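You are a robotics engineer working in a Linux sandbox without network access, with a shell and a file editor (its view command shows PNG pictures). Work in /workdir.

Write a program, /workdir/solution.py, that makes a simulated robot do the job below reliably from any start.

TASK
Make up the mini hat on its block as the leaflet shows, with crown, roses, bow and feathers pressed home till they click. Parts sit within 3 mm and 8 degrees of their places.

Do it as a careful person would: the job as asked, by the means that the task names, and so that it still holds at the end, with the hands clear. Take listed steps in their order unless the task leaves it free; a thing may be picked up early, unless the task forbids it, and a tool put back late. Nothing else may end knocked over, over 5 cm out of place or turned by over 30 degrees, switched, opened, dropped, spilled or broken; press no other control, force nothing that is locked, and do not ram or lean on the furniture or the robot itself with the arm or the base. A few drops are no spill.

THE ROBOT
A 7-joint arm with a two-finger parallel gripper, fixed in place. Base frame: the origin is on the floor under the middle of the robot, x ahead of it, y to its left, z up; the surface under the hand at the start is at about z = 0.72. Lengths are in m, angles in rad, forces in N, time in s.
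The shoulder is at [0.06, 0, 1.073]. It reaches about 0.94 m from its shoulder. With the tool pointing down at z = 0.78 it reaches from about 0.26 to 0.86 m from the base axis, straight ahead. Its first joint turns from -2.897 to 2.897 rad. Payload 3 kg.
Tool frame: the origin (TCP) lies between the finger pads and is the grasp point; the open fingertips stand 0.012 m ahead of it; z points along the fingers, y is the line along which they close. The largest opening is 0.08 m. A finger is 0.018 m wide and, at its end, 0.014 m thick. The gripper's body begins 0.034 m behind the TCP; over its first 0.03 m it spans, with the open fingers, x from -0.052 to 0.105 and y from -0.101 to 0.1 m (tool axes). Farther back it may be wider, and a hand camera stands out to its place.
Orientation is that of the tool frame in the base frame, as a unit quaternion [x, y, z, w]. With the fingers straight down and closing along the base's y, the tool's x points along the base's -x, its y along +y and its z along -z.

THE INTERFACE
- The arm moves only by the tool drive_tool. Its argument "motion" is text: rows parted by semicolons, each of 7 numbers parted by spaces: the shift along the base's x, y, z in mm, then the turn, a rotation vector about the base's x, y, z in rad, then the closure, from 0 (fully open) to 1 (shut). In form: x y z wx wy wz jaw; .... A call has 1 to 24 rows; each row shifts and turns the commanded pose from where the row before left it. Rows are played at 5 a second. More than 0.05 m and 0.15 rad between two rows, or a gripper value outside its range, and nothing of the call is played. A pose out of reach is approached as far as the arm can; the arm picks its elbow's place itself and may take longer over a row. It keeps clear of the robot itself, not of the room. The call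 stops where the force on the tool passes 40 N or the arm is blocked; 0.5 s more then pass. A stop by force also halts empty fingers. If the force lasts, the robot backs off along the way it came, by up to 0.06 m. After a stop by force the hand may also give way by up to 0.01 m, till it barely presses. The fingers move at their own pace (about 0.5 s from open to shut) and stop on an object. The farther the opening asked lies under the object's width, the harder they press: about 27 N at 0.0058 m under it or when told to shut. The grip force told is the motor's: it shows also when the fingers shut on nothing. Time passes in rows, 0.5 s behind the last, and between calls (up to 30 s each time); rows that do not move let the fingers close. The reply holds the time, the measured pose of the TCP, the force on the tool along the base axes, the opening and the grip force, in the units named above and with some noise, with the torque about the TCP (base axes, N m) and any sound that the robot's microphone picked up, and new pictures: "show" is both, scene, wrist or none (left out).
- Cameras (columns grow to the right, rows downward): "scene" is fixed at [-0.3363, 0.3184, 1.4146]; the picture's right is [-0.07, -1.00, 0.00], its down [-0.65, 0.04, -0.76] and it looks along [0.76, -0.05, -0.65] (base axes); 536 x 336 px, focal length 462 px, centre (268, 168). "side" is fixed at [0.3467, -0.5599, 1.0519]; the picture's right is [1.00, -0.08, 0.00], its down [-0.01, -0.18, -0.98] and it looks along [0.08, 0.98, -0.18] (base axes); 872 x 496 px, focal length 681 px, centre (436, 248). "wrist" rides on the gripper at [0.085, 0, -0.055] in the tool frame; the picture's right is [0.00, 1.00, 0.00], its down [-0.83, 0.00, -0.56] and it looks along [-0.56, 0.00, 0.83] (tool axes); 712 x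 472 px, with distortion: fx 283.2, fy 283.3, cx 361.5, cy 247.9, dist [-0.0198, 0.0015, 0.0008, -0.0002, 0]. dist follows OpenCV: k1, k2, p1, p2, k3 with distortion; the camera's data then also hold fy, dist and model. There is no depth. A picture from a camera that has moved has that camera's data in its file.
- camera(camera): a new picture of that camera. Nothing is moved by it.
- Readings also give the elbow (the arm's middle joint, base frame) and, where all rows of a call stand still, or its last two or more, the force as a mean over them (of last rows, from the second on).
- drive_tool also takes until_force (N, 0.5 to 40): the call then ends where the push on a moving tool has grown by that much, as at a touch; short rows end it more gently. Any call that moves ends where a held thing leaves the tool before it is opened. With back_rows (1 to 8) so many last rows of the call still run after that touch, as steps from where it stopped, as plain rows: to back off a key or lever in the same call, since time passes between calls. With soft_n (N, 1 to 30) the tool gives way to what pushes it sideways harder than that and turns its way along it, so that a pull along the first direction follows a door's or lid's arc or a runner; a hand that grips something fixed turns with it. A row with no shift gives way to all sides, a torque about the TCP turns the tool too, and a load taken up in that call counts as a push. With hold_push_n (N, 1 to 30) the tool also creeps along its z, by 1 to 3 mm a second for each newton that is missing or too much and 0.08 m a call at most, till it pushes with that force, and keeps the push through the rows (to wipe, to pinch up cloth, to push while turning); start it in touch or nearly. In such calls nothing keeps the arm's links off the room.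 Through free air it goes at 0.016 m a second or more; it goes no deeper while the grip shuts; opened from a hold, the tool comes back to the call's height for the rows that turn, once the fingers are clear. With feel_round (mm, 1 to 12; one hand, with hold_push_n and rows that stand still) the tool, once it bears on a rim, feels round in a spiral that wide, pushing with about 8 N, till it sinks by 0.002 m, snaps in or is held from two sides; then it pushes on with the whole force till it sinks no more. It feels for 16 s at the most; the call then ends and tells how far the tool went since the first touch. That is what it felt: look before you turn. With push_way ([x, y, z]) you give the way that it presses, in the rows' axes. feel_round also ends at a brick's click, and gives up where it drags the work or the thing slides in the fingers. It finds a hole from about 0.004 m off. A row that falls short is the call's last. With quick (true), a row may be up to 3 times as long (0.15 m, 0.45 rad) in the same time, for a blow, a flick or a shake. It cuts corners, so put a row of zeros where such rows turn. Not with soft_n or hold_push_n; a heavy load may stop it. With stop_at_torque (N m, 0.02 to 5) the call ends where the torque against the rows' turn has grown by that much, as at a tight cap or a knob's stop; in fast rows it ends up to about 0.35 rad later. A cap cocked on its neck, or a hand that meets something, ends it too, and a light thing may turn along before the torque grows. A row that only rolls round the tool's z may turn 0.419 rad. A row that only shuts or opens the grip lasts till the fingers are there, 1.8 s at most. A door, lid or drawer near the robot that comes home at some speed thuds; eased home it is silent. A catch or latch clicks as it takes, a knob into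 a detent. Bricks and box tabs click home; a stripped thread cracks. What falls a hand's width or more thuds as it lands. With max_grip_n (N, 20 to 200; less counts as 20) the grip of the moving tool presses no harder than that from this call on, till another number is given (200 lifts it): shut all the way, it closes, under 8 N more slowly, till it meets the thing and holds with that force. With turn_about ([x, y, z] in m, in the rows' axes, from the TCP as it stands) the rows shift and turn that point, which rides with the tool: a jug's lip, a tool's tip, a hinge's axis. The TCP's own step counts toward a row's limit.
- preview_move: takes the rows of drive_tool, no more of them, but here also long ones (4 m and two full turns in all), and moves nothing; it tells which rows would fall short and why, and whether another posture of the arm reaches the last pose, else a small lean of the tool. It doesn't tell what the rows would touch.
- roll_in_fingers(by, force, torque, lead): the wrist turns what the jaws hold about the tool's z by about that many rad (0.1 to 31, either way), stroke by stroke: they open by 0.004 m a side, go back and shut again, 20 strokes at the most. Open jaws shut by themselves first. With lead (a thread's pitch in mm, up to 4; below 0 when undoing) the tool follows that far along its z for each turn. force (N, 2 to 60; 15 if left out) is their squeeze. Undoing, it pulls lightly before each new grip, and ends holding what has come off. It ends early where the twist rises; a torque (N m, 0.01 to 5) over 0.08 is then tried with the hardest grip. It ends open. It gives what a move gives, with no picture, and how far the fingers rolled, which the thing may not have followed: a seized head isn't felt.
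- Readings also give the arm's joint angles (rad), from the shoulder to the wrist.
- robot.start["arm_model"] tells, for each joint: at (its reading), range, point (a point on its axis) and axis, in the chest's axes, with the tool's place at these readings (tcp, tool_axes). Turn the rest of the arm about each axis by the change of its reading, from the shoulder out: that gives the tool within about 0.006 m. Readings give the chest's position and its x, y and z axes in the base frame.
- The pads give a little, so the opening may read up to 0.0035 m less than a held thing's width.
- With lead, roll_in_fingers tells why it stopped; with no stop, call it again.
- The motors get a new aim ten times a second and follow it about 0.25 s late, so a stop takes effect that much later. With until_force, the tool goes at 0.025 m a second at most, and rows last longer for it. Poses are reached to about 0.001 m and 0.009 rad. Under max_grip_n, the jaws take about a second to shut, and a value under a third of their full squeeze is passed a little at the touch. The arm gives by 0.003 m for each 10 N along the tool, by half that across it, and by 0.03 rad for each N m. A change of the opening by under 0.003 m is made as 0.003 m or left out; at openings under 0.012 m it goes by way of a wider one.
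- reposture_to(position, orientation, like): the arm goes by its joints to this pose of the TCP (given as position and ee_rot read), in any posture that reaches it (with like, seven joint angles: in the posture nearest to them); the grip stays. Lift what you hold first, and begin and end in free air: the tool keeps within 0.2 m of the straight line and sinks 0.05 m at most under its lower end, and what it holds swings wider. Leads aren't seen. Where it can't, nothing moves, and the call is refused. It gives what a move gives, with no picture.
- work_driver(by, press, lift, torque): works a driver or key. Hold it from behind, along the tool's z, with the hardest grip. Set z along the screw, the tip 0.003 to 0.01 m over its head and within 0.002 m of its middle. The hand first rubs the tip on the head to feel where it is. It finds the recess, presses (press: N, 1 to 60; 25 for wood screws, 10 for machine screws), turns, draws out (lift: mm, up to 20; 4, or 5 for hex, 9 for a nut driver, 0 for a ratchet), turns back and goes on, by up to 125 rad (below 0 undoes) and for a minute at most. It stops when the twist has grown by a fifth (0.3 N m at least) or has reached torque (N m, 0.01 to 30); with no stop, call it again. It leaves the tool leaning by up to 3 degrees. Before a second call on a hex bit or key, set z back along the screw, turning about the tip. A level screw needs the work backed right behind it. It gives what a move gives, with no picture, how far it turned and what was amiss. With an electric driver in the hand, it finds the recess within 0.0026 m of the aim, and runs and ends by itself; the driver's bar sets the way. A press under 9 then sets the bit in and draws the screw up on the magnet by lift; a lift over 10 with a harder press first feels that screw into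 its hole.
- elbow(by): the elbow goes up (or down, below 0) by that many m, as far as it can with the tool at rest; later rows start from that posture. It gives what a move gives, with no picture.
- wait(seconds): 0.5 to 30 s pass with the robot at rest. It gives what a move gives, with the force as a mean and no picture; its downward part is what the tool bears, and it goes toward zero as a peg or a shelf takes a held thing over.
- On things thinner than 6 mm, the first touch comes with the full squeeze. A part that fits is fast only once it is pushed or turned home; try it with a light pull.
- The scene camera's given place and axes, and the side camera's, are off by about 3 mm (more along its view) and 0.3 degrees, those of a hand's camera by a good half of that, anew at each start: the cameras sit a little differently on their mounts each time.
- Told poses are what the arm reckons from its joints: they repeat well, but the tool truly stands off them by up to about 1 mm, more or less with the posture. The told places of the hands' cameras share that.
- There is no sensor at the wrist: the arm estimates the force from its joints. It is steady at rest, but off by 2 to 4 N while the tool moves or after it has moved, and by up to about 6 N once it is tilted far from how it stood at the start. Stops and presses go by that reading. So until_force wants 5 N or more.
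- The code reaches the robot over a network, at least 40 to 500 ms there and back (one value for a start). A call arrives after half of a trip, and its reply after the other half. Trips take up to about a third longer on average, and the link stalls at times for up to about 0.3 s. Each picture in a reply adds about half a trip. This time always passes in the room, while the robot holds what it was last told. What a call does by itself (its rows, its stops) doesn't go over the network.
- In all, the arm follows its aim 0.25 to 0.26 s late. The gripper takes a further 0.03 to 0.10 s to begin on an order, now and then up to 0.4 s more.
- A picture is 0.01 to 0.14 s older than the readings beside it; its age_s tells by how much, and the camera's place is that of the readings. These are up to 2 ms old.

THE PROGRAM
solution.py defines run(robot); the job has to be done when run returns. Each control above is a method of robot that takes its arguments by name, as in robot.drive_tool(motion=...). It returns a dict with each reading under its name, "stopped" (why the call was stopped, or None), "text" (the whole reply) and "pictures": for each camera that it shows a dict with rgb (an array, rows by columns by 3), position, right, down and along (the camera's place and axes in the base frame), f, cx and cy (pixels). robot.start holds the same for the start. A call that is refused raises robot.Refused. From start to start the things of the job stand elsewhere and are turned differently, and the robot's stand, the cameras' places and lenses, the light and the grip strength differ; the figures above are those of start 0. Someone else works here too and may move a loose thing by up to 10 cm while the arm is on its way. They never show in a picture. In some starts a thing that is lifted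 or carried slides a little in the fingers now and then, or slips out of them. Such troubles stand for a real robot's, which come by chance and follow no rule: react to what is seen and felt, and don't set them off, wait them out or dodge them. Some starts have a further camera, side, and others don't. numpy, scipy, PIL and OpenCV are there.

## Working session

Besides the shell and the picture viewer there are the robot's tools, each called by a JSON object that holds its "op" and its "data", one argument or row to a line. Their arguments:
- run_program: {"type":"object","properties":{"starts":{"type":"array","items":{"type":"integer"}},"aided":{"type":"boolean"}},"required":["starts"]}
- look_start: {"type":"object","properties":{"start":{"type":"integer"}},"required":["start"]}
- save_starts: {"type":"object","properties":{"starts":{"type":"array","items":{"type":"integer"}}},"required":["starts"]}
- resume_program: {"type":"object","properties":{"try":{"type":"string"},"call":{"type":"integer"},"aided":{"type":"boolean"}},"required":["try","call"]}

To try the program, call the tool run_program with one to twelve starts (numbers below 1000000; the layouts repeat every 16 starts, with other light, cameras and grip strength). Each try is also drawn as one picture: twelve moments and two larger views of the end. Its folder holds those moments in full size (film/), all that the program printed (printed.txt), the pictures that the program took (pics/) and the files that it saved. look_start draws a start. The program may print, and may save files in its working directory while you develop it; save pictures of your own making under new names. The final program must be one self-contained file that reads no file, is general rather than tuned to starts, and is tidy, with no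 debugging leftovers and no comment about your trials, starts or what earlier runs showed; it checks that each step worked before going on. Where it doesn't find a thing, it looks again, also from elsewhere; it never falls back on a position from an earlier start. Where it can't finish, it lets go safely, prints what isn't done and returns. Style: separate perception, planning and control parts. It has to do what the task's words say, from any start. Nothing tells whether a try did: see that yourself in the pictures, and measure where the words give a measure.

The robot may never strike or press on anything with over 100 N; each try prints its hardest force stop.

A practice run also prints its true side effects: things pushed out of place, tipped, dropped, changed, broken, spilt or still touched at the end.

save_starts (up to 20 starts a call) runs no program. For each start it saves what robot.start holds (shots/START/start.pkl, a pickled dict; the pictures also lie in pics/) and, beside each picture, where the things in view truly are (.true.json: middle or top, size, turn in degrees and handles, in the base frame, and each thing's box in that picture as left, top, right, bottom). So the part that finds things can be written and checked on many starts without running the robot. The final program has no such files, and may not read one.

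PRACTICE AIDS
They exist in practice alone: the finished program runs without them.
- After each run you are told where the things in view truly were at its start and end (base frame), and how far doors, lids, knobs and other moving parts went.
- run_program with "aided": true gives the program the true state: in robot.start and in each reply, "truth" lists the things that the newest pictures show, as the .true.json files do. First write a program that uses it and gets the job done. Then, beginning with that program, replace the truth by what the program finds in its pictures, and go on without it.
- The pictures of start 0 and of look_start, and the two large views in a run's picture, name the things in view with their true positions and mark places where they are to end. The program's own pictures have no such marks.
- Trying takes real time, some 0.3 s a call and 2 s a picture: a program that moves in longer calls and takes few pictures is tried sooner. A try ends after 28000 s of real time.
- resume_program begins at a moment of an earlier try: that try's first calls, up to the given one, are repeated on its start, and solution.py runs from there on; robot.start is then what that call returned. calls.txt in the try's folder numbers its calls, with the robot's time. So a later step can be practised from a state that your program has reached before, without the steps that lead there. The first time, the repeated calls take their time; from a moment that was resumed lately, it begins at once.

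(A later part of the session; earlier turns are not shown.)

View /workdir/tmp/a.png

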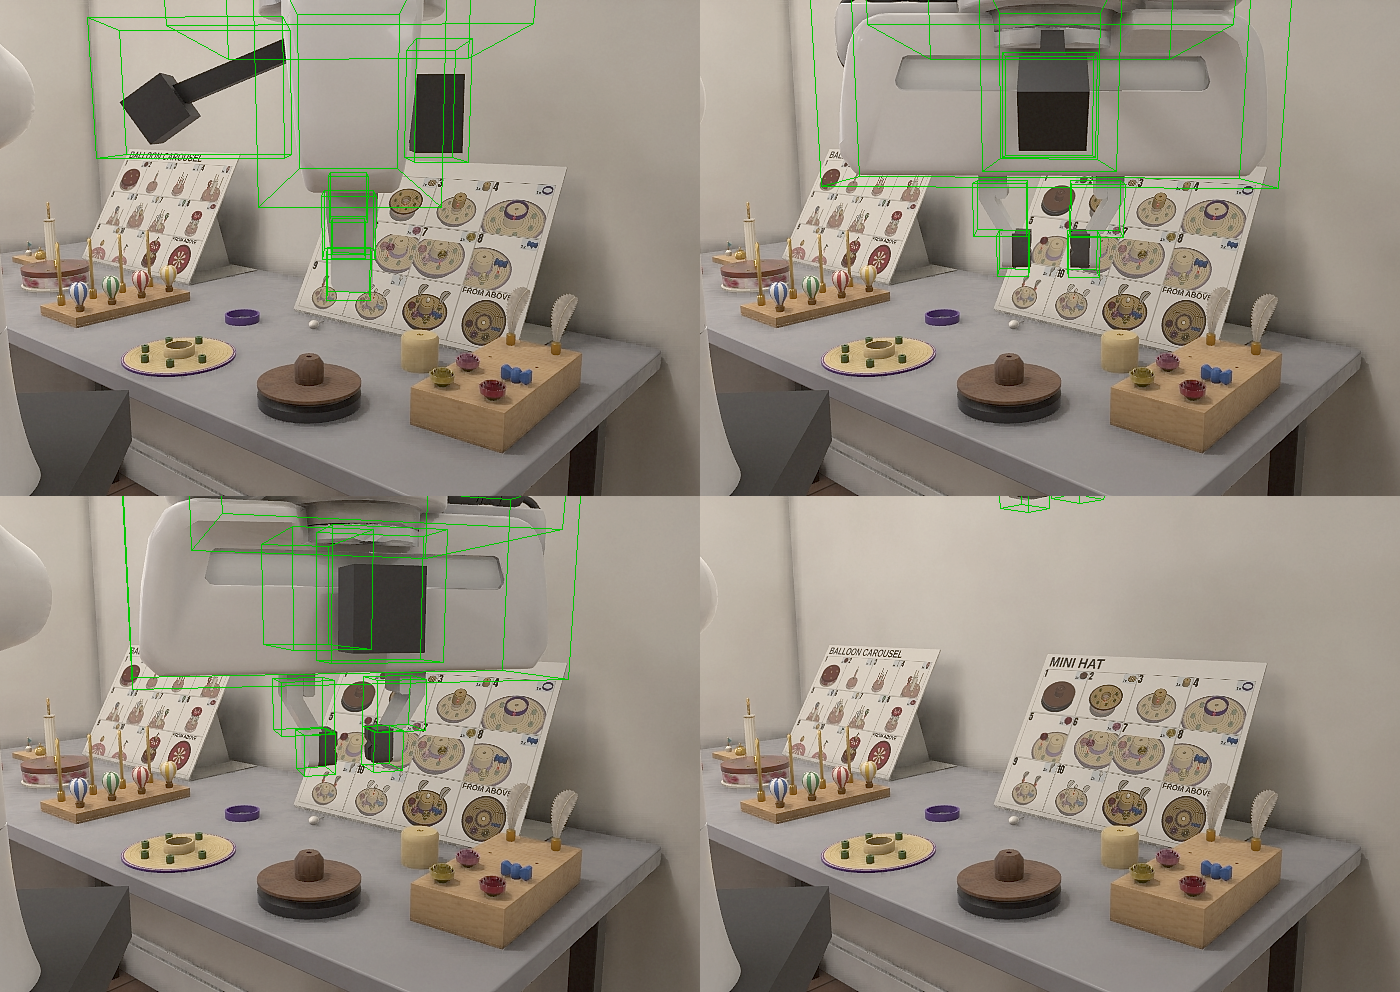

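```bash
cd /workdir && ls src tmp && wc -l src/*.py && cat src/00_head.py src/10_models.py
```

```text
src:
00_head.py
10_models.py
20_views.py
30_fit.py
40_search.py
50_plan.py
t_dev.py
t_hand.py
t_phys1.py
t_phys2.py
t_phys3.py
t_phys4.py
t_pin5.py
t_reach.py
t_survey.py

tmp:
a.png
a.py
b.png
brim6.pkl
c.png
c2.py
calib.py
cat.py
col.py
f.py
h1.py
lay.py
leaf.py
leaf0.png
leaf1.png
leaf2.png
leaf2.py
m1.py
m2.py
m3.py
m4.py
m5.py
m_scene0.png
m_scene1.png
m_side0.png
m_side1.png
m_side2.png
m_side3.png
m_wrist0.png
m_wrist1.png
m_wrist2.png
m_wrist3.png
o1.txt
o2.txt
p1.py
p2.py
p3.py
p4.py
pins.py
r0.npy
r1.npy
r10.npy
r11.npy
r12.npy
r13.npy
r14.npy
r15.npy
r2.npy
r3.npy
r4.npy
r5.npy
r6.npy
r7.npy
r8.npy
r9.npy
rect.py
s1.py
s2.py
s3.py
s4.py
show.py
st.py
t1.py
v.py
w0.pkl
w1.pkl
w10.pkl
w11.pkl
w12.pkl
w13.pkl
w14.pkl
w15.pkl
w2.pkl
w3.pkl
w4.pkl
w5.pkl
w6.pkl
w7.pkl
w8.pkl
w9.pkl
  118 src/00_head.py
  157 src/10_models.py
  171 src/20_views.py
  118 src/30_fit.py
  192 src/40_search.py
  232 src/50_plan.py
   34 src/t_dev.py
    9 src/t_hand.py
   18 src/t_phys1.py
   22 src/t_phys2.py
   18 src/t_phys3.py
   13 src/t_phys4.py
   22 src/t_pin5.py
   21 src/t_reach.py
   21 src/t_survey.py
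 1166 total
"""Makes up the mini hat on its block, in the order of the leaflet.

Sections: poses and part models, perception, planning, control, the job.
Lengths are in m, angles in rad, poses are 4x4 matrices in the base frame.
"""
from dataclasses import dataclass, field

import cv2
import numpy as np
from scipy.ndimage import gaussian_filter1d, minimum_filter1d
from scipy.spatial import ConvexHull, cKDTree
from scipy.spatial.transform import Rotation

MM = 0.001
DEG = np.pi / 180
TABLE_Z = 0.72
UP = np.array([0.0, 0.0, 1.0])
SHOULDER = np.array([0.06, 0.0, 1.073])
FINGERS_DOWN = np.diag([-1.0, 1.0, -1.0])


class Trouble(Exception):
    """A step did not work out."""


class Dropped(Trouble):
    """The held part has left the fingers."""


# ======================================================================================
# Poses
# ======================================================================================

def turn(vector):
    return Rotation.from_rotvec(vector).as_matrix()


def rotvec(matrix):
    return Rotation.from_matrix(matrix).as_rotvec()


def pose(position=(0, 0, 0), axes=None):
    result = np.eye(4)
    result[:3, 3] = position
    if axes is not None:
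        result[:3, :3] = axes
    return result


def upright(position, yaw=0.0):
    return pose(position, turn(UP * yaw))


def inverse(frame):
    return pose(-frame[:3, 3] @ frame[:3, :3], frame[:3, :3].T)


def apply(frame, points):
    return np.asarray(points) @ frame[:3, :3].T + frame[:3, 3]


def shifted(frame, shift):
    return pose(frame[:3, 3] + shift, frame[:3, :3])


def unit(vector):
    return vector / np.maximum(np.linalg.norm(vector, axis=-1, keepdims=True), 1e-12)


def heading(angle):
    return np.array([np.cos(angle), np.sin(angle), 0.0])


def wrap(angle, low=-np.pi):
    return (angle - low) % (2 * np.pi) + low


def swing(start, end):
    """Rotation vector of the shortest turn from one direction to another."""
    normal = np.cross(start, end)
    return unit(normal) * np.arctan2(np.linalg.norm(normal), start @ end)


def yaw_of(frame):
    axes = turn(swing(frame[:3, 2], UP)) @ frame[:3, :3]
    return np.arctan2(axes[1, 0], axes[0, 0])


def tilt_of(frame):
    return np.arccos(np.clip(frame[2, 2], -1, 1))


def bearing(point):
    """Direction from the shoulder to a point, seen from above."""
    return np.arctan2(point[1] - SHOULDER[1], point[0] - SHOULDER[0])


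def tool_axes(yaw, lean=(0, 0, 0)):
    """Fingers down, turned by yaw about the vertical, then leaned by a rotation vector."""
    return turn(lean) @ turn(UP * yaw) @ FINGERS_DOWN


def tool_angles(tool):
    """Inverse of tool_axes; the yaw is unwrapped to the range that the last joint covers."""
    lean = swing(-UP, tool[:3, 2])
    axes = turn(-lean) @ tool[:3, :3] @ FINGERS_DOWN
    outward = bearing(tool[:3, 3])
    return outward + wrap(np.arctan2(axes[1, 0], axes[0, 0]) - outward, -2.355), lean


def glide(start, end, step, turn_step=0.12):
    """Tool poses after start up to end: a straight line that turns the way the wrist can."""
    (yaw0, lean0), (yaw1, lean1) = tool_angles(start), tool_angles(end)
    shift = end[:3, 3] - start[:3, 3]
    angle = np.hypot(yaw1 - yaw0, np.linalg.norm(lean1 - lean0))
    count = int(max(1, np.ceil(np.linalg.norm(shift) / step), np.ceil(angle / turn_step)))
    return [pose(start[:3, 3] + shift * s, tool_axes(yaw0 + (yaw1 - yaw0) * s, lean0 + (lean1 - lean0) * s))
            for s in np.arange(1, count + 1) / count]


# ======================================================================================
# Shapes of the parts and of the hand (given in mm, kept in m)
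# ======================================================================================

class Piece:
    """A convex solid of one colour."""

    def __init__(self, colour, corners):
        self.colour = colour
        self.corners = np.array(corners, float) * MM
        self.hull = ConvexHull(self.corners)
        self.planes = np.unique(self.hull.equations.round(6), axis=0)
        self.middle = self.corners.mean(0)
        self.radius = np.linalg.norm(self.corners - self.middle, axis=1).max()

    def entry(self, eye, ends, grow=0.0):
        """Share of the way from eye to each end at which the ray enters; inf where it misses."""
        result = np.full(len(ends), np.inf)
        near = np.linalg.norm(np.cross(unit(ends - eye), self.middle - eye), axis=1) < self.radius + 2 * grow
        height = self.planes[:, :3] @ eye + self.planes[:, 3] - grow
        rate = (ends[near] - eye) @ self.planes[:, :3].T + 1e-15
        crossing = -height / rate
        enter = np.where(rate < 0, crossing, 0).max(1)
        result[near] = np.where(enter < np.where(rate > 0, crossing, np.inf).min(1), enter, np.inf)
        return result

    def skin(self, spacing):
        """Points spread over the surface."""
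        faces = self.corners[self.hull.simplices]
        areas = np.linalg.norm(np.cross(faces[:, 1] - faces[:, 0], faces[:, 2] - faces[:, 0]), axis=1) / 2
        faces = np.repeat(faces, np.ceil(5 * areas / spacing ** 2).astype(int), axis=0)
        weights = np.random.default_rng(0).dirichlet((1, 1, 1), len(faces))
        return np.vstack([self.corners, np.einsum('ij,ijk->ik', weights, faces)])


@dataclass
class Handle:
    """A place where the fingers can close on a part."""
    middle: tuple
    width: float
    step: int = 15      # degrees between the closing lines that it offers; 180 on flat faces
    skew: int = 0       # for a part that lies on its side: degrees by which the closing line is off square to it
    cost: float = 0.0

    def __post_init__(self):
        self.middle, self.width = np.array(self.middle) * MM, self.width * MM


@dataclass(eq=False)
class Part:
    name: str
    pieces: list
    rings: list = field(default_factory=list)   # circles on top faces: x, y, z, radius
    handles: list = field(default_factory=list)
    rests: tuple = (0,)                         # ways of lying on the table: lean of z in degrees
    rest_axis: tuple = (0, 1, 0)                # the axis that it leans about
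    period: float = 0.0                         # turn about z that leaves it unchanged; 0 if round
    lead: float = 0.0                           # how far it travels into or onto its seat
    drop: float = 0.0                           # how much of that it slides by its own weight
    clicks: bool = False

    def __post_init__(self):
        self.corners = np.vstack([piece.corners for piece in self.pieces])
        self.middle = (self.corners.min(0) + self.corners.max(0)) / 2
        self.radius = np.linalg.norm(self.corners - self.middle, axis=1).max()
        spacing = 2.5 * MM if self.radius < 0.06 else 4 * MM
        self.skin = thinned(np.vstack([piece.skin(spacing) for piece in self.pieces]), spacing)


def thinned(points, spacing):
    """The first point of each cell of a grid."""
    return points[np.unique(np.floor(points / spacing), axis=0, return_index=True)[1]]


def circle(x, y, z, radius, count):
    angles = np.arange(count) * 2 * np.pi / count
    return np.c_[x + radius * np.cos(angles), y + radius * np.sin(angles), np.full(count, z)]


def lathe(colour, profile, x=0.0, y=0.0):
    sides = int(np.clip(8 * np.sqrt(max(radius for radius, _ in profile)), 12, 72))
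    return Piece(colour, np.vstack([circle(x, y, z, radius, sides) for radius, z in profile]))


def box(colour, xs, ys, zs):
    return Piece(colour, [(x, y, z) for x in xs for y in ys for z in zs])


def tube(colour, inner, outer, height, count=24):
    angles = np.arange(count + 1) * 2 * np.pi / count
    return [Piece(colour, [heading(a) * r + UP * z for a in ends for r in (inner, outer) for z in (0, height)])
            for ends in zip(angles, angles[1:])]


def stem():
    return lathe('green', [(1.2, -9), (1.8, -8), (1.8, 0)])


def make_rose(colour):
    bloom = lathe(colour, [(8.5, 3.5), (12.6, 7), (13.7, 14), (11.3, 16.8), (4.5, 19)])
    return Part(colour + ' rose', [bloom, lathe('green', [(4.5, 0), (5, 3.5)]), stem()],
                handles=[Handle((0, 0, 11), 27)], rests=(), lead=9 * MM, clicks=True)


def make_bow():
    sections = [(4, 2.9, 4.8, 12.4), (14, 5.5, 2.5, 16.6), (16.4, 4, 4.5, 15.5)]
    wings = [Piece('blue', [(side * x, y, z) for x, half, *zs in sections for y in (-half, half) for z in zs])
             for side in (-1, 1)]
    knot = lathe('blue', [(4, 0), (5.6, 3), (5.6, 13), (4, 16.3)])
    return Part('bow', [knot, *wings, stem()], handles=[Handle((0, 0, 9), 12, 180)], rests=(), period=np.pi, lead=9 * MM, clicks=True)


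def make_feather(name):
    blades = [[(-2, 16), (2, 16), (-8.5, 33), (8.5, 30), (-9, 48), (15, 48)],
              [(-9, 48), (15, 48), (-4, 64), (20.5, 64), (7, 76), (22, 79)]]
    vane = [Piece('vane', [(x, y, z) for x, z in blade for y in (-0.6, 0.6)]) for blade in blades]
    ferrule = lathe('brass', [(6, 0), (6, 13), (3, 16)])
    return Part(name, [ferrule, *vane, stem()], handles=[Handle((3, 0, 52), 3, 180), Handle((5, 0, 62), 3, 180, cost=0.4)], rests=(), period=2 * np.pi, lead=9 * MM, clicks=True)


SOCKETS = {name: heading(angle * DEG)[:2] * 52 for name, angle in (
    ('red rose', 195), ('pink rose', 245), ('yellow rose', 295), ('bow', 345),
    ('left feather', 145), ('right feather', 35))}
RACK_HOLES = [(x, y, 44) for x in (-30, 30) for y in (-90, -30, 30, 90)]

BLOCK = Part('block', [lathe('brown', [(62, 20.7), (62, 28)]), lathe('black', [(61.5, 0), (61.5, 8.4)]),
                       lathe('brown', [(17.5, 28), (17.5, 49), (12.5, 58)])], rings=[(0, 0, 58.1, 3.28)])
RACK = Part('rack', [box('wood', (-55, 55), (-115, 115), (0, 44))], period=np.pi)
BRIM = Part('brim', [lathe('straw', [(75.3, 3.4), (75.3, 3.6)]), lathe('any', [(80, 0), (80, 3.4)]),
                     lathe('straw', [(22, 3.5), (22, 15), (20.5, 18.4)]),
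                     *[lathe('green', [(5.45, 3.5), (5.45, 14.3)], *at) for at in SOCKETS.values()]],
            rings=[(0, 0, 18.4, 18.1), *[(*at, 14.3, 2.37) for at in SOCKETS.values()]],
            handles=[Handle((0, 0, 11), 44), *[Handle((*at, 10), 11, cost=1.5) for at in SOCKETS.values()]], period=2 * np.pi, lead=30 * MM)
CROWN = Part('crown', [lathe('straw', [(25.5, 0), (25.5, 42.2), (22.2, 46)])],
             rings=[(0, 0, 46.1, 4.5), (0, 0, 46.1, 2.0)], handles=[Handle((0, 0, 30), 51)], lead=26.5 * MM, clicks=True)
BAND = Part('band', tube('purple', 26.65, 29.3, 13.3), handles=[Handle((0, 0, 7), 58.5)], lead=45 * MM)
PIN = Part('pin', [lathe('pearl', [(4, -10), (6.3, -6), (7.5, -1), (7.3, 2.5), (5.8, 6.5), (3.5, 9), (1, 10)]),
                   lathe('steel', [(0.6, -45), (1.25, -44), (1.25, -10)])],
           handles=[Handle((0, 0, 0), 15 + abs(skew) / 15, skew=skew, cost=abs(skew) / 30) for skew in (0, 20, -20, 40, -40, 60, -60)], rests=(81.5,), lead=35 * MM, drop=5 * MM)
ROSES = [make_rose(colour) for colour in ('red', 'pink', 'yellow')]
BOW = make_bow()
FEATHERS = [make_feather(name) for name in ('left feather', 'right feather')]
TRIMMINGS = [*ROSES, BOW, *FEATHERS]


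def finger_boxes(gap):
    """Lowest and highest corners of the boxes round both fingers, in tool axes."""
    inner = gap / 2 / MM
    right = [((-9.5, inner, -8), (9.5, inner + 15.5, 12.5)), ((-11, inner + 1, -34), (11, inner + 27, -8))]
    left = [((low[0], -high[1], low[2]), (high[0], -low[1], high[2])) for low, high in right]
    return np.array(right + left) * MM


BODY_BOXES = np.array([((-32, -104, -130), (32, 104, -34)), ((-55, -25, -100), (-30, 25, -45)),
                       ((30, -22, -110), (118, 22, -47)), ((-70, -70, -290), (70, 70, -100))]) * MM
```

```bash
cd /workdir && cat src/20_views.py src/30_fit.py
```

```text
# ======================================================================================
# Perception: pictures of the hand camera
# ======================================================================================

CAMERA_PITCH = np.arctan2(85, 125)
CAMERA_MOUNT = pose((0.085, 0, -0.055), turn((0, -CAMERA_PITCH, 0)) @ turn(UP * np.pi / 2))

# Hue in the plane of log(R/G) and log(B/G) with its tolerance, least and greatest saturation.
COLOURS = {
    'brown': (-42, 10, 0.25, 0.75), 'straw': (-71, 8, 0.25, 0.8), 'wood': (-61, 6, 0.3, 1.1),
    'purple': (68, 16, 0.25, 1.3), 'blue': (128, 14, 0.3, 1.8), 'green': (-125, 20, 0.25, 1.3),
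    'red': (0, 12, 0.55, 1.8), 'pink': (17, 16, 0.25, 0.62), 'yellow': (-80, 8, 0.55, 1.8),
    'brass': (-67, 7, 0.75, 2.2)}


@dataclass
class Lens:
    """What is peculiar to the hand camera: where it truly sits, and its colour cast."""
    mount: np.ndarray
    white: np.ndarray


class View:
    def __init__(self, picture, gap, lens):
        self.rgb, self.gap, self.lens = picture['rgb'], gap, lens
        axes = Rotation.from_matrix(np.array([picture[k] for k in ('right', 'down', 'along')]).T).as_matrix()
        self.tool = pose(picture['position'], axes) @ inverse(CAMERA_MOUNT)
        self.focal = np.array([picture['f'], picture.get('fy', picture['f'])])
        self.centre = np.array([picture['cx'], picture['cy']]) - 0.5
        self.distortion = picture.get('dist', np.zeros(5))
        self.image = self.rgb.astype(np.float32)
        self.maps = {}

    @property
    def camera(self):
        return self.tool @ self.lens.mount

    def project(self, points):
        """Pixels of points; those behind the camera or far out of its field go off the picture."""
        local = apply(inverse(self.camera), points)
        depth = np.maximum(local[..., 2], 1e-4)
        x, y = np.clip(local[..., 0] / depth, -2, 2), np.clip(local[..., 1] / depth, -2, 2)
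        k1, k2, p1, p2, k3 = self.distortion
        r = x * x + y * y
        gain = 1 + r * (k1 + r * (k2 + r * k3))
        bent = [x * gain + 2 * p1 * x * y + p2 * (r + 2 * x * x), y * gain + p1 * (r + 2 * y * y) + 2 * p2 * x * y]
        return np.stack(bent, -1) * self.focal + self.centre

    def pixel_rates(self, points, directions):
        """Pixels that each point moves along a direction of the picture, per m along the base axes."""
        camera = self.camera
        local = apply(inverse(camera), points)
        slope = np.sum(directions * local[:, :2], 1) / local[:, 2]
        return np.c_[directions, -slope] @ camera[:3, :3].T * (self.focal[0] / local[:, 2:])

    def free(self):
        """1 where the picture shows something else than the fingers."""
        if 'free' not in self.maps:
            mask = np.ones(self.rgb.shape[:2], np.uint8)
            for low, high in finger_boxes(self.gap):
                corners = np.array(np.meshgrid(*zip(low - MM * np.array([1, 0, 0]), high))).reshape(3, -1).T
                pixels = cv2.convexHull(self.project(apply(self.tool, corners)).astype(np.float32))
                cv2.fillConvexPoly(mask, pixels.round().astype(np.int32), 0)
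            mask[int(self.project(apply(self.tool, (0.032, 0, -0.034)))[1]):] = 0
            mask[:2] = mask[-2:] = mask[:, :2] = mask[:, -2:] = 0
            self.maps['free'] = cv2.erode(mask, np.ones((3, 3))).astype(np.float32)
        return self.maps['free']

    def likeness(self, colour):
        """How well each pixel has that colour, from 0 to 1."""
        if colour not in self.maps:
            light = np.log(cv2.GaussianBlur(self.image, (0, 0), 0.9) + 4)
            tint = light[..., ::2] - light[..., 1:2] - self.lens.white.astype(np.float32)
            saturation = np.hypot(tint[..., 0], tint[..., 1])
            if colour in COLOURS:
                hue, tolerance, least, most = COLOURS[colour]
                off = wrap(np.arctan2(tint[..., 1], tint[..., 0]) - hue * DEG) / (tolerance * DEG)
                excess = np.log((saturation + 1e-6) / np.clip(saturation, least, most)) / 0.2
                result = np.exp(-0.5 * (off ** 4 / 2 + excess ** 2))
            else:
                result = np.exp(-0.5 * (saturation / 0.2) ** 4)
            if colour == 'pearl':
                grey, weight = (cv2.blur(layer, (45, 45)) for layer in (light[..., 1] * result, result))
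                result *= np.clip((light[..., 1] - grey / (weight + 1e-6)) / 0.2, 0, 1)
            self.maps[colour] = result.astype(np.float32)
        return self.maps[colour]


def sample(image, pixels):
    """Values of a picture at a table of pixels; 0 outside of it."""
    return cv2.remap(image, pixels.astype(np.float32), None, cv2.INTER_LINEAR)


def edge_profiles(view, pixels, normals, reach):
    """Steps along the normals through the pixels, and the change of colour per pixel at each step."""
    steps = np.arange(-reach - 2, reach + 2.01, 0.5)
    line = pixels[:, None] + normals[:, None] * steps[:, None]
    along = normals[:, None, ::-1] * (1, -1)
    colours = sum(sample(view.image, line + along * k) for k in (-1, 0, 1)) / 3
    change = 2 * gaussian_filter1d(colours, 1.3, axis=1, order=1)
    change /= colours.mean((1, 2), keepdims=True) + 15
    clear = minimum_filter1d(sample(view.free(), line), 5, axis=1)
    return steps[4:-4], change[:, 4:-4], clear[:, 4:-4]


def nearest_edges(steps, strength, reach):
    """Place and strength of the most likely edge of each profile."""
    inner = strength[:, 1:-1]
    peaks = inner * (inner >= strength[:, :-2]) * (inner > strength[:, 2:])
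    best = np.argmax(np.sqrt(peaks) * np.exp(-0.5 * (steps[1:-1] / (0.7 * reach)) ** 2), axis=1)
    rows = np.arange(len(best))
    before, peak, after = (strength[rows, best + k] for k in range(3))
    fraction = np.clip(0.5 * (before - after) / np.minimum(before - 2 * peak + after, -1e-9), -1, 1)
    return steps[best + 1] + 0.5 * fraction, peaks[rows, best]


def calibrate(picture, gap):
    """The camera's colour cast from the light fingers, and its true place from the dark pads' edges."""
    lens = Lens(CAMERA_MOUNT.copy(), np.zeros(2))
    view = View(picture, gap, lens)
    shanks = np.array([[(11, side * (gap / 2 / MM + 16 + k), -20 - k) for k in range(-4, 5)] for side in (-1, 1)])
    light = np.log(sample(cv2.blur(view.image, (5, 5)), view.project(apply(view.tool, shanks * MM))) + 4)
    lens.white = np.median(light[..., ::2] - light[..., 1:2], axis=(0, 1)) + (0.02, 0.03)

    corners = np.array([(7.83, 3.85, 10.29), (7.83, 9.85, 10.29), (10.22, 8.74, -4.98),
                        (-6.8, 7.52, -6.65), (-6.8, 2.52, -6.65)]) * MM + (0, gap / 2, 0)
    points, outward = [], []
    for side in (-1, 1):
        chain = apply(view.tool, corners * (1, side, 1))
        for start, end in zip(chain, chain[1:]):
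            points.append(start + (end - start) * np.linspace(0.2, 0.8, 10)[:, None])
            across = unit(np.diff(view.project([start, end]), axis=0))[:, ::-1] * (side, -side)
            outward.append(np.repeat(across, 10, axis=0))
    points, outward = np.vstack(points), np.vstack(outward)
    view.maps['free'] = np.ones(view.rgb.shape[:2], np.float32)
    for reach in (20, 8, 3, 2):
        steps, change, _ = edge_profiles(view, view.project(points), outward, reach)
        strength = np.maximum(change.sum(2), 0)
        rates = -view.pixel_rates(points, outward) @ view.tool[:3, :3]
        if reach > 3:
            shift = best_guess(steps, np.sqrt(strength), rates, np.full(3, reach * 0.13 * MM))
        else:
            shift = robust_step(rates, *nearest_edges(steps, strength, reach), np.full(3, 5 * MM), np.zeros(3))
        lens.mount[:3, 3] += shift
    return lens


def best_guess(steps, evidence, rates, spread):
    """Of many random small moves, the one that brings the most outline points onto edges."""
    evidence = gaussian_filter1d(evidence, max(1.5, len(steps) / 30), axis=1)
    evidence[:, [0, -1]] = evidence.mean() / 2
    generator, best = np.random.default_rng(0), np.zeros(len(spread))
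    for scale in (1, 0.4, 0.15):
        moves = np.vstack([best, best + generator.normal(size=(400, len(spread))) * spread * scale])
        index = np.clip((moves @ rates.T - steps[0]) * 2 + 0.5, 0, len(steps) - 1).astype(int)
        merit = evidence[np.arange(len(rates)), index].mean(1)
        best = moves[np.argmax(merit * (1 - 0.015 * np.sum((moves / (spread + 1e-12)) ** 2, axis=1)))]
    return best


def robust_step(rates, offsets, strength, spread, gone):
    """Least-squares move onto the edges found, held back by what is known of the pose."""
    trust = strength / (strength + 0.04) * min(1, 60 / len(rates))
    scaled, move = rates * spread, np.zeros(len(spread))
    for width in (2, 1, 0.6, 0.6):
        weights = trust / (1 + ((scaled @ move - offsets) / width) ** 2) ** 2
        normal = (scaled.T * weights) @ scaled + np.eye(len(spread))
        move = np.linalg.solve(normal, scaled.T @ (weights * offsets) - gone / (spread + 1e-12))
    return move * spread


# ======================================================================================
# Perception: fitting a part's outline to pictures
# ======================================================================================

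@dataclass
class Fit:
    pose: np.ndarray
    support: float = 0.0    # share of the outline that lies on edges
    colour: float = 0.0     # how well the colours within the outline agree
    seen: int = 0           # outline points in sight

    def merit(self):
        return self.support * np.sqrt(self.colour) * min(1, self.seen / 25)


def spread(x=0.0, y=0.0, z=0.0, about_x=0.0, about_y=0.0, about_z=0.0):
    """How far a pose may be off, from mm and degrees."""
    return np.array([x * MM, y * MM, z * MM, about_x * DEG, about_y * DEG, about_z * DEG])


def trace(points, pixels):
    """Evenly spaced points of a closed line, and its outward normals in the picture."""
    sides = np.roll(pixels, -1, axis=0) - pixels
    ends = np.cumsum(np.linalg.norm(sides, axis=1))
    count = int(np.clip(ends[-1] / 3, 8, 90))
    at = (np.arange(count) + 0.5) * ends[-1] / count
    index = np.minimum(np.searchsorted(ends, at), len(ends) - 1)
    back = ((ends[index] - at) / np.maximum(np.linalg.norm(sides[index], axis=1), 1e-9))[:, None]
    clockwise = np.sign(np.sum(pixels[:, 0] * sides[:, 1] - pixels[:, 1] * sides[:, 0]))
    return (points[index] * back + points[(index + 1) % len(points)] * (1 - back),
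            unit(sides[index, ::-1] * (1, -1)) * clockwise)


def outline(part, frame, view, others=()):
    """Visible outline of a part: points in the base frame, normals and colours ('' for rings)."""
    eye = apply(inverse(frame), view.camera[:3, 3])
    lines = []
    for piece in part.pieces:
        pixels = view.project(apply(frame, piece.corners))
        rim = cv2.convexHull(pixels.astype(np.float32), returnPoints=False)[:, 0]
        lines.append((*trace(piece.corners[rim], pixels[rim]), piece.colour))
    for ring in part.rings:
        points = circle(*ring, 96) * MM
        if eye[2] > points[0, 2]:
            lines.append((*trace(points, view.project(apply(frame, points))), ''))
    points = apply(frame, np.vstack([line[0] for line in lines]))
    normals = np.vstack([line[1] for line in lines])
    colours = np.concatenate([[line[2]] * len(line[0]) for line in lines])

    rates = view.pixel_rates(points, normals)
    beside = points + (colours != '')[:, None] * rates / np.maximum(np.sum(rates ** 2, 1, keepdims=True), 1)
    beside = apply(inverse(frame), beside)
    front = 1 - 0.7 * MM / np.linalg.norm(beside - eye, axis=1)
    shown = sample(view.free(), view.project(points)[None])[0] > 0.99
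    for piece in part.pieces:
        entry = piece.entry(eye, beside)
        shown &= (entry > front) & (np.isinf(entry) | (colours != piece.colour))
    for other, other_frame in others:
        eye, ends = apply(inverse(other_frame), view.camera[:3, 3]), apply(inverse(other_frame), points)
        if np.linalg.norm(np.cross(unit(ends - eye), other.middle - eye), axis=1).min() < other.radius + MM:
            for piece in other.pieces:
                shown &= piece.entry(eye, ends, 0.5 * MM) > front - 0.005
    return points[shown], normals[shown], colours[shown]


def colour_profiles(view, pixels, normals, colours, steps):
    """Likeness to the outline's colour just inside and just outside of each step."""
    inside, outside = np.ones((2, len(pixels), len(steps)))
    for colour in set(colours) - {'', 'any'}:
        rows = colours == colour
        for result, offset in ((inside, -1.5), (outside, 2.5)):
            line = pixels[rows, None] + normals[rows, None] * (steps + offset)[:, None]
            result[rows] = sample(view.likeness(colour), line)
    return inside, outside


def fit(part, start, views, doubt, others=(), axes=np.eye(3), pivot=None):
    """The pose near start at which the part's outline best matches the views.

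    doubt is the spread of the shifts along and the turns about the given axes through the pivot.
    """
    pivot = part.middle if pivot is None else pivot
    frame, gone, result = start, np.zeros(6), Fit(start)
    for reach in (None, 3, 2, 1.5):
        centre = apply(frame, pivot)
        lines = [(view, *outline(part, frame, view, others)) for view in views]
        lines = [line for line in lines if len(line[1]) > 2]
        if not lines:
            return Fit(start)
        rates = []
        for view, points, normals, _ in lines:
            shifts = view.pixel_rates(points, normals)
            rates.append(np.c_[shifts @ axes, np.cross(points - centre, shifts) @ axes])
        rates = np.vstack(rates)
        wide = reach or int(np.clip(2.5 * np.linalg.norm(rates * doubt, axis=1).mean() + 3, 4, 45))
        profiles = []
        for view, points, normals, colours in lines:
            pixels = view.project(points)
            steps, change, clear = edge_profiles(view, pixels, normals, wide)
            profiles.append([np.linalg.norm(change, axis=2) * (clear > 0.5),
                             *colour_profiles(view, pixels, normals, colours, steps)])
        strength, inside, outside = np.concatenate(profiles, axis=1)
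        if reach is None:
            evidence = strength / (strength + 0.08) * (0.25 + inside * (1 - 0.6 * outside))
            move = best_guess(steps, evidence, rates, doubt)
        else:
            offsets, peaks = nearest_edges(steps, strength * (0.5 + 0.5 * inside), reach)
            move = robust_step(rates, offsets, peaks, doubt, gone)
            on_edge = np.exp(-0.5 * ((rates @ move - offsets) / 0.8) ** 2) * peaks ** 2 / (peaks ** 2 + 0.025 ** 2)
            coloured = ~np.isin(np.concatenate([line[3] for line in lines]), ('', 'any'))
            result = Fit(start, on_edge.mean(), np.sum(inside[coloured, len(steps) // 2 - 1]) / max(coloured.sum(), 1),
                         len(rates))
        gone = gone + move
        frame = pose(centre + axes @ move[:3], turn(axes @ move[3:])) @ pose(-centre) @ frame
    result.pose = frame
    return result
```

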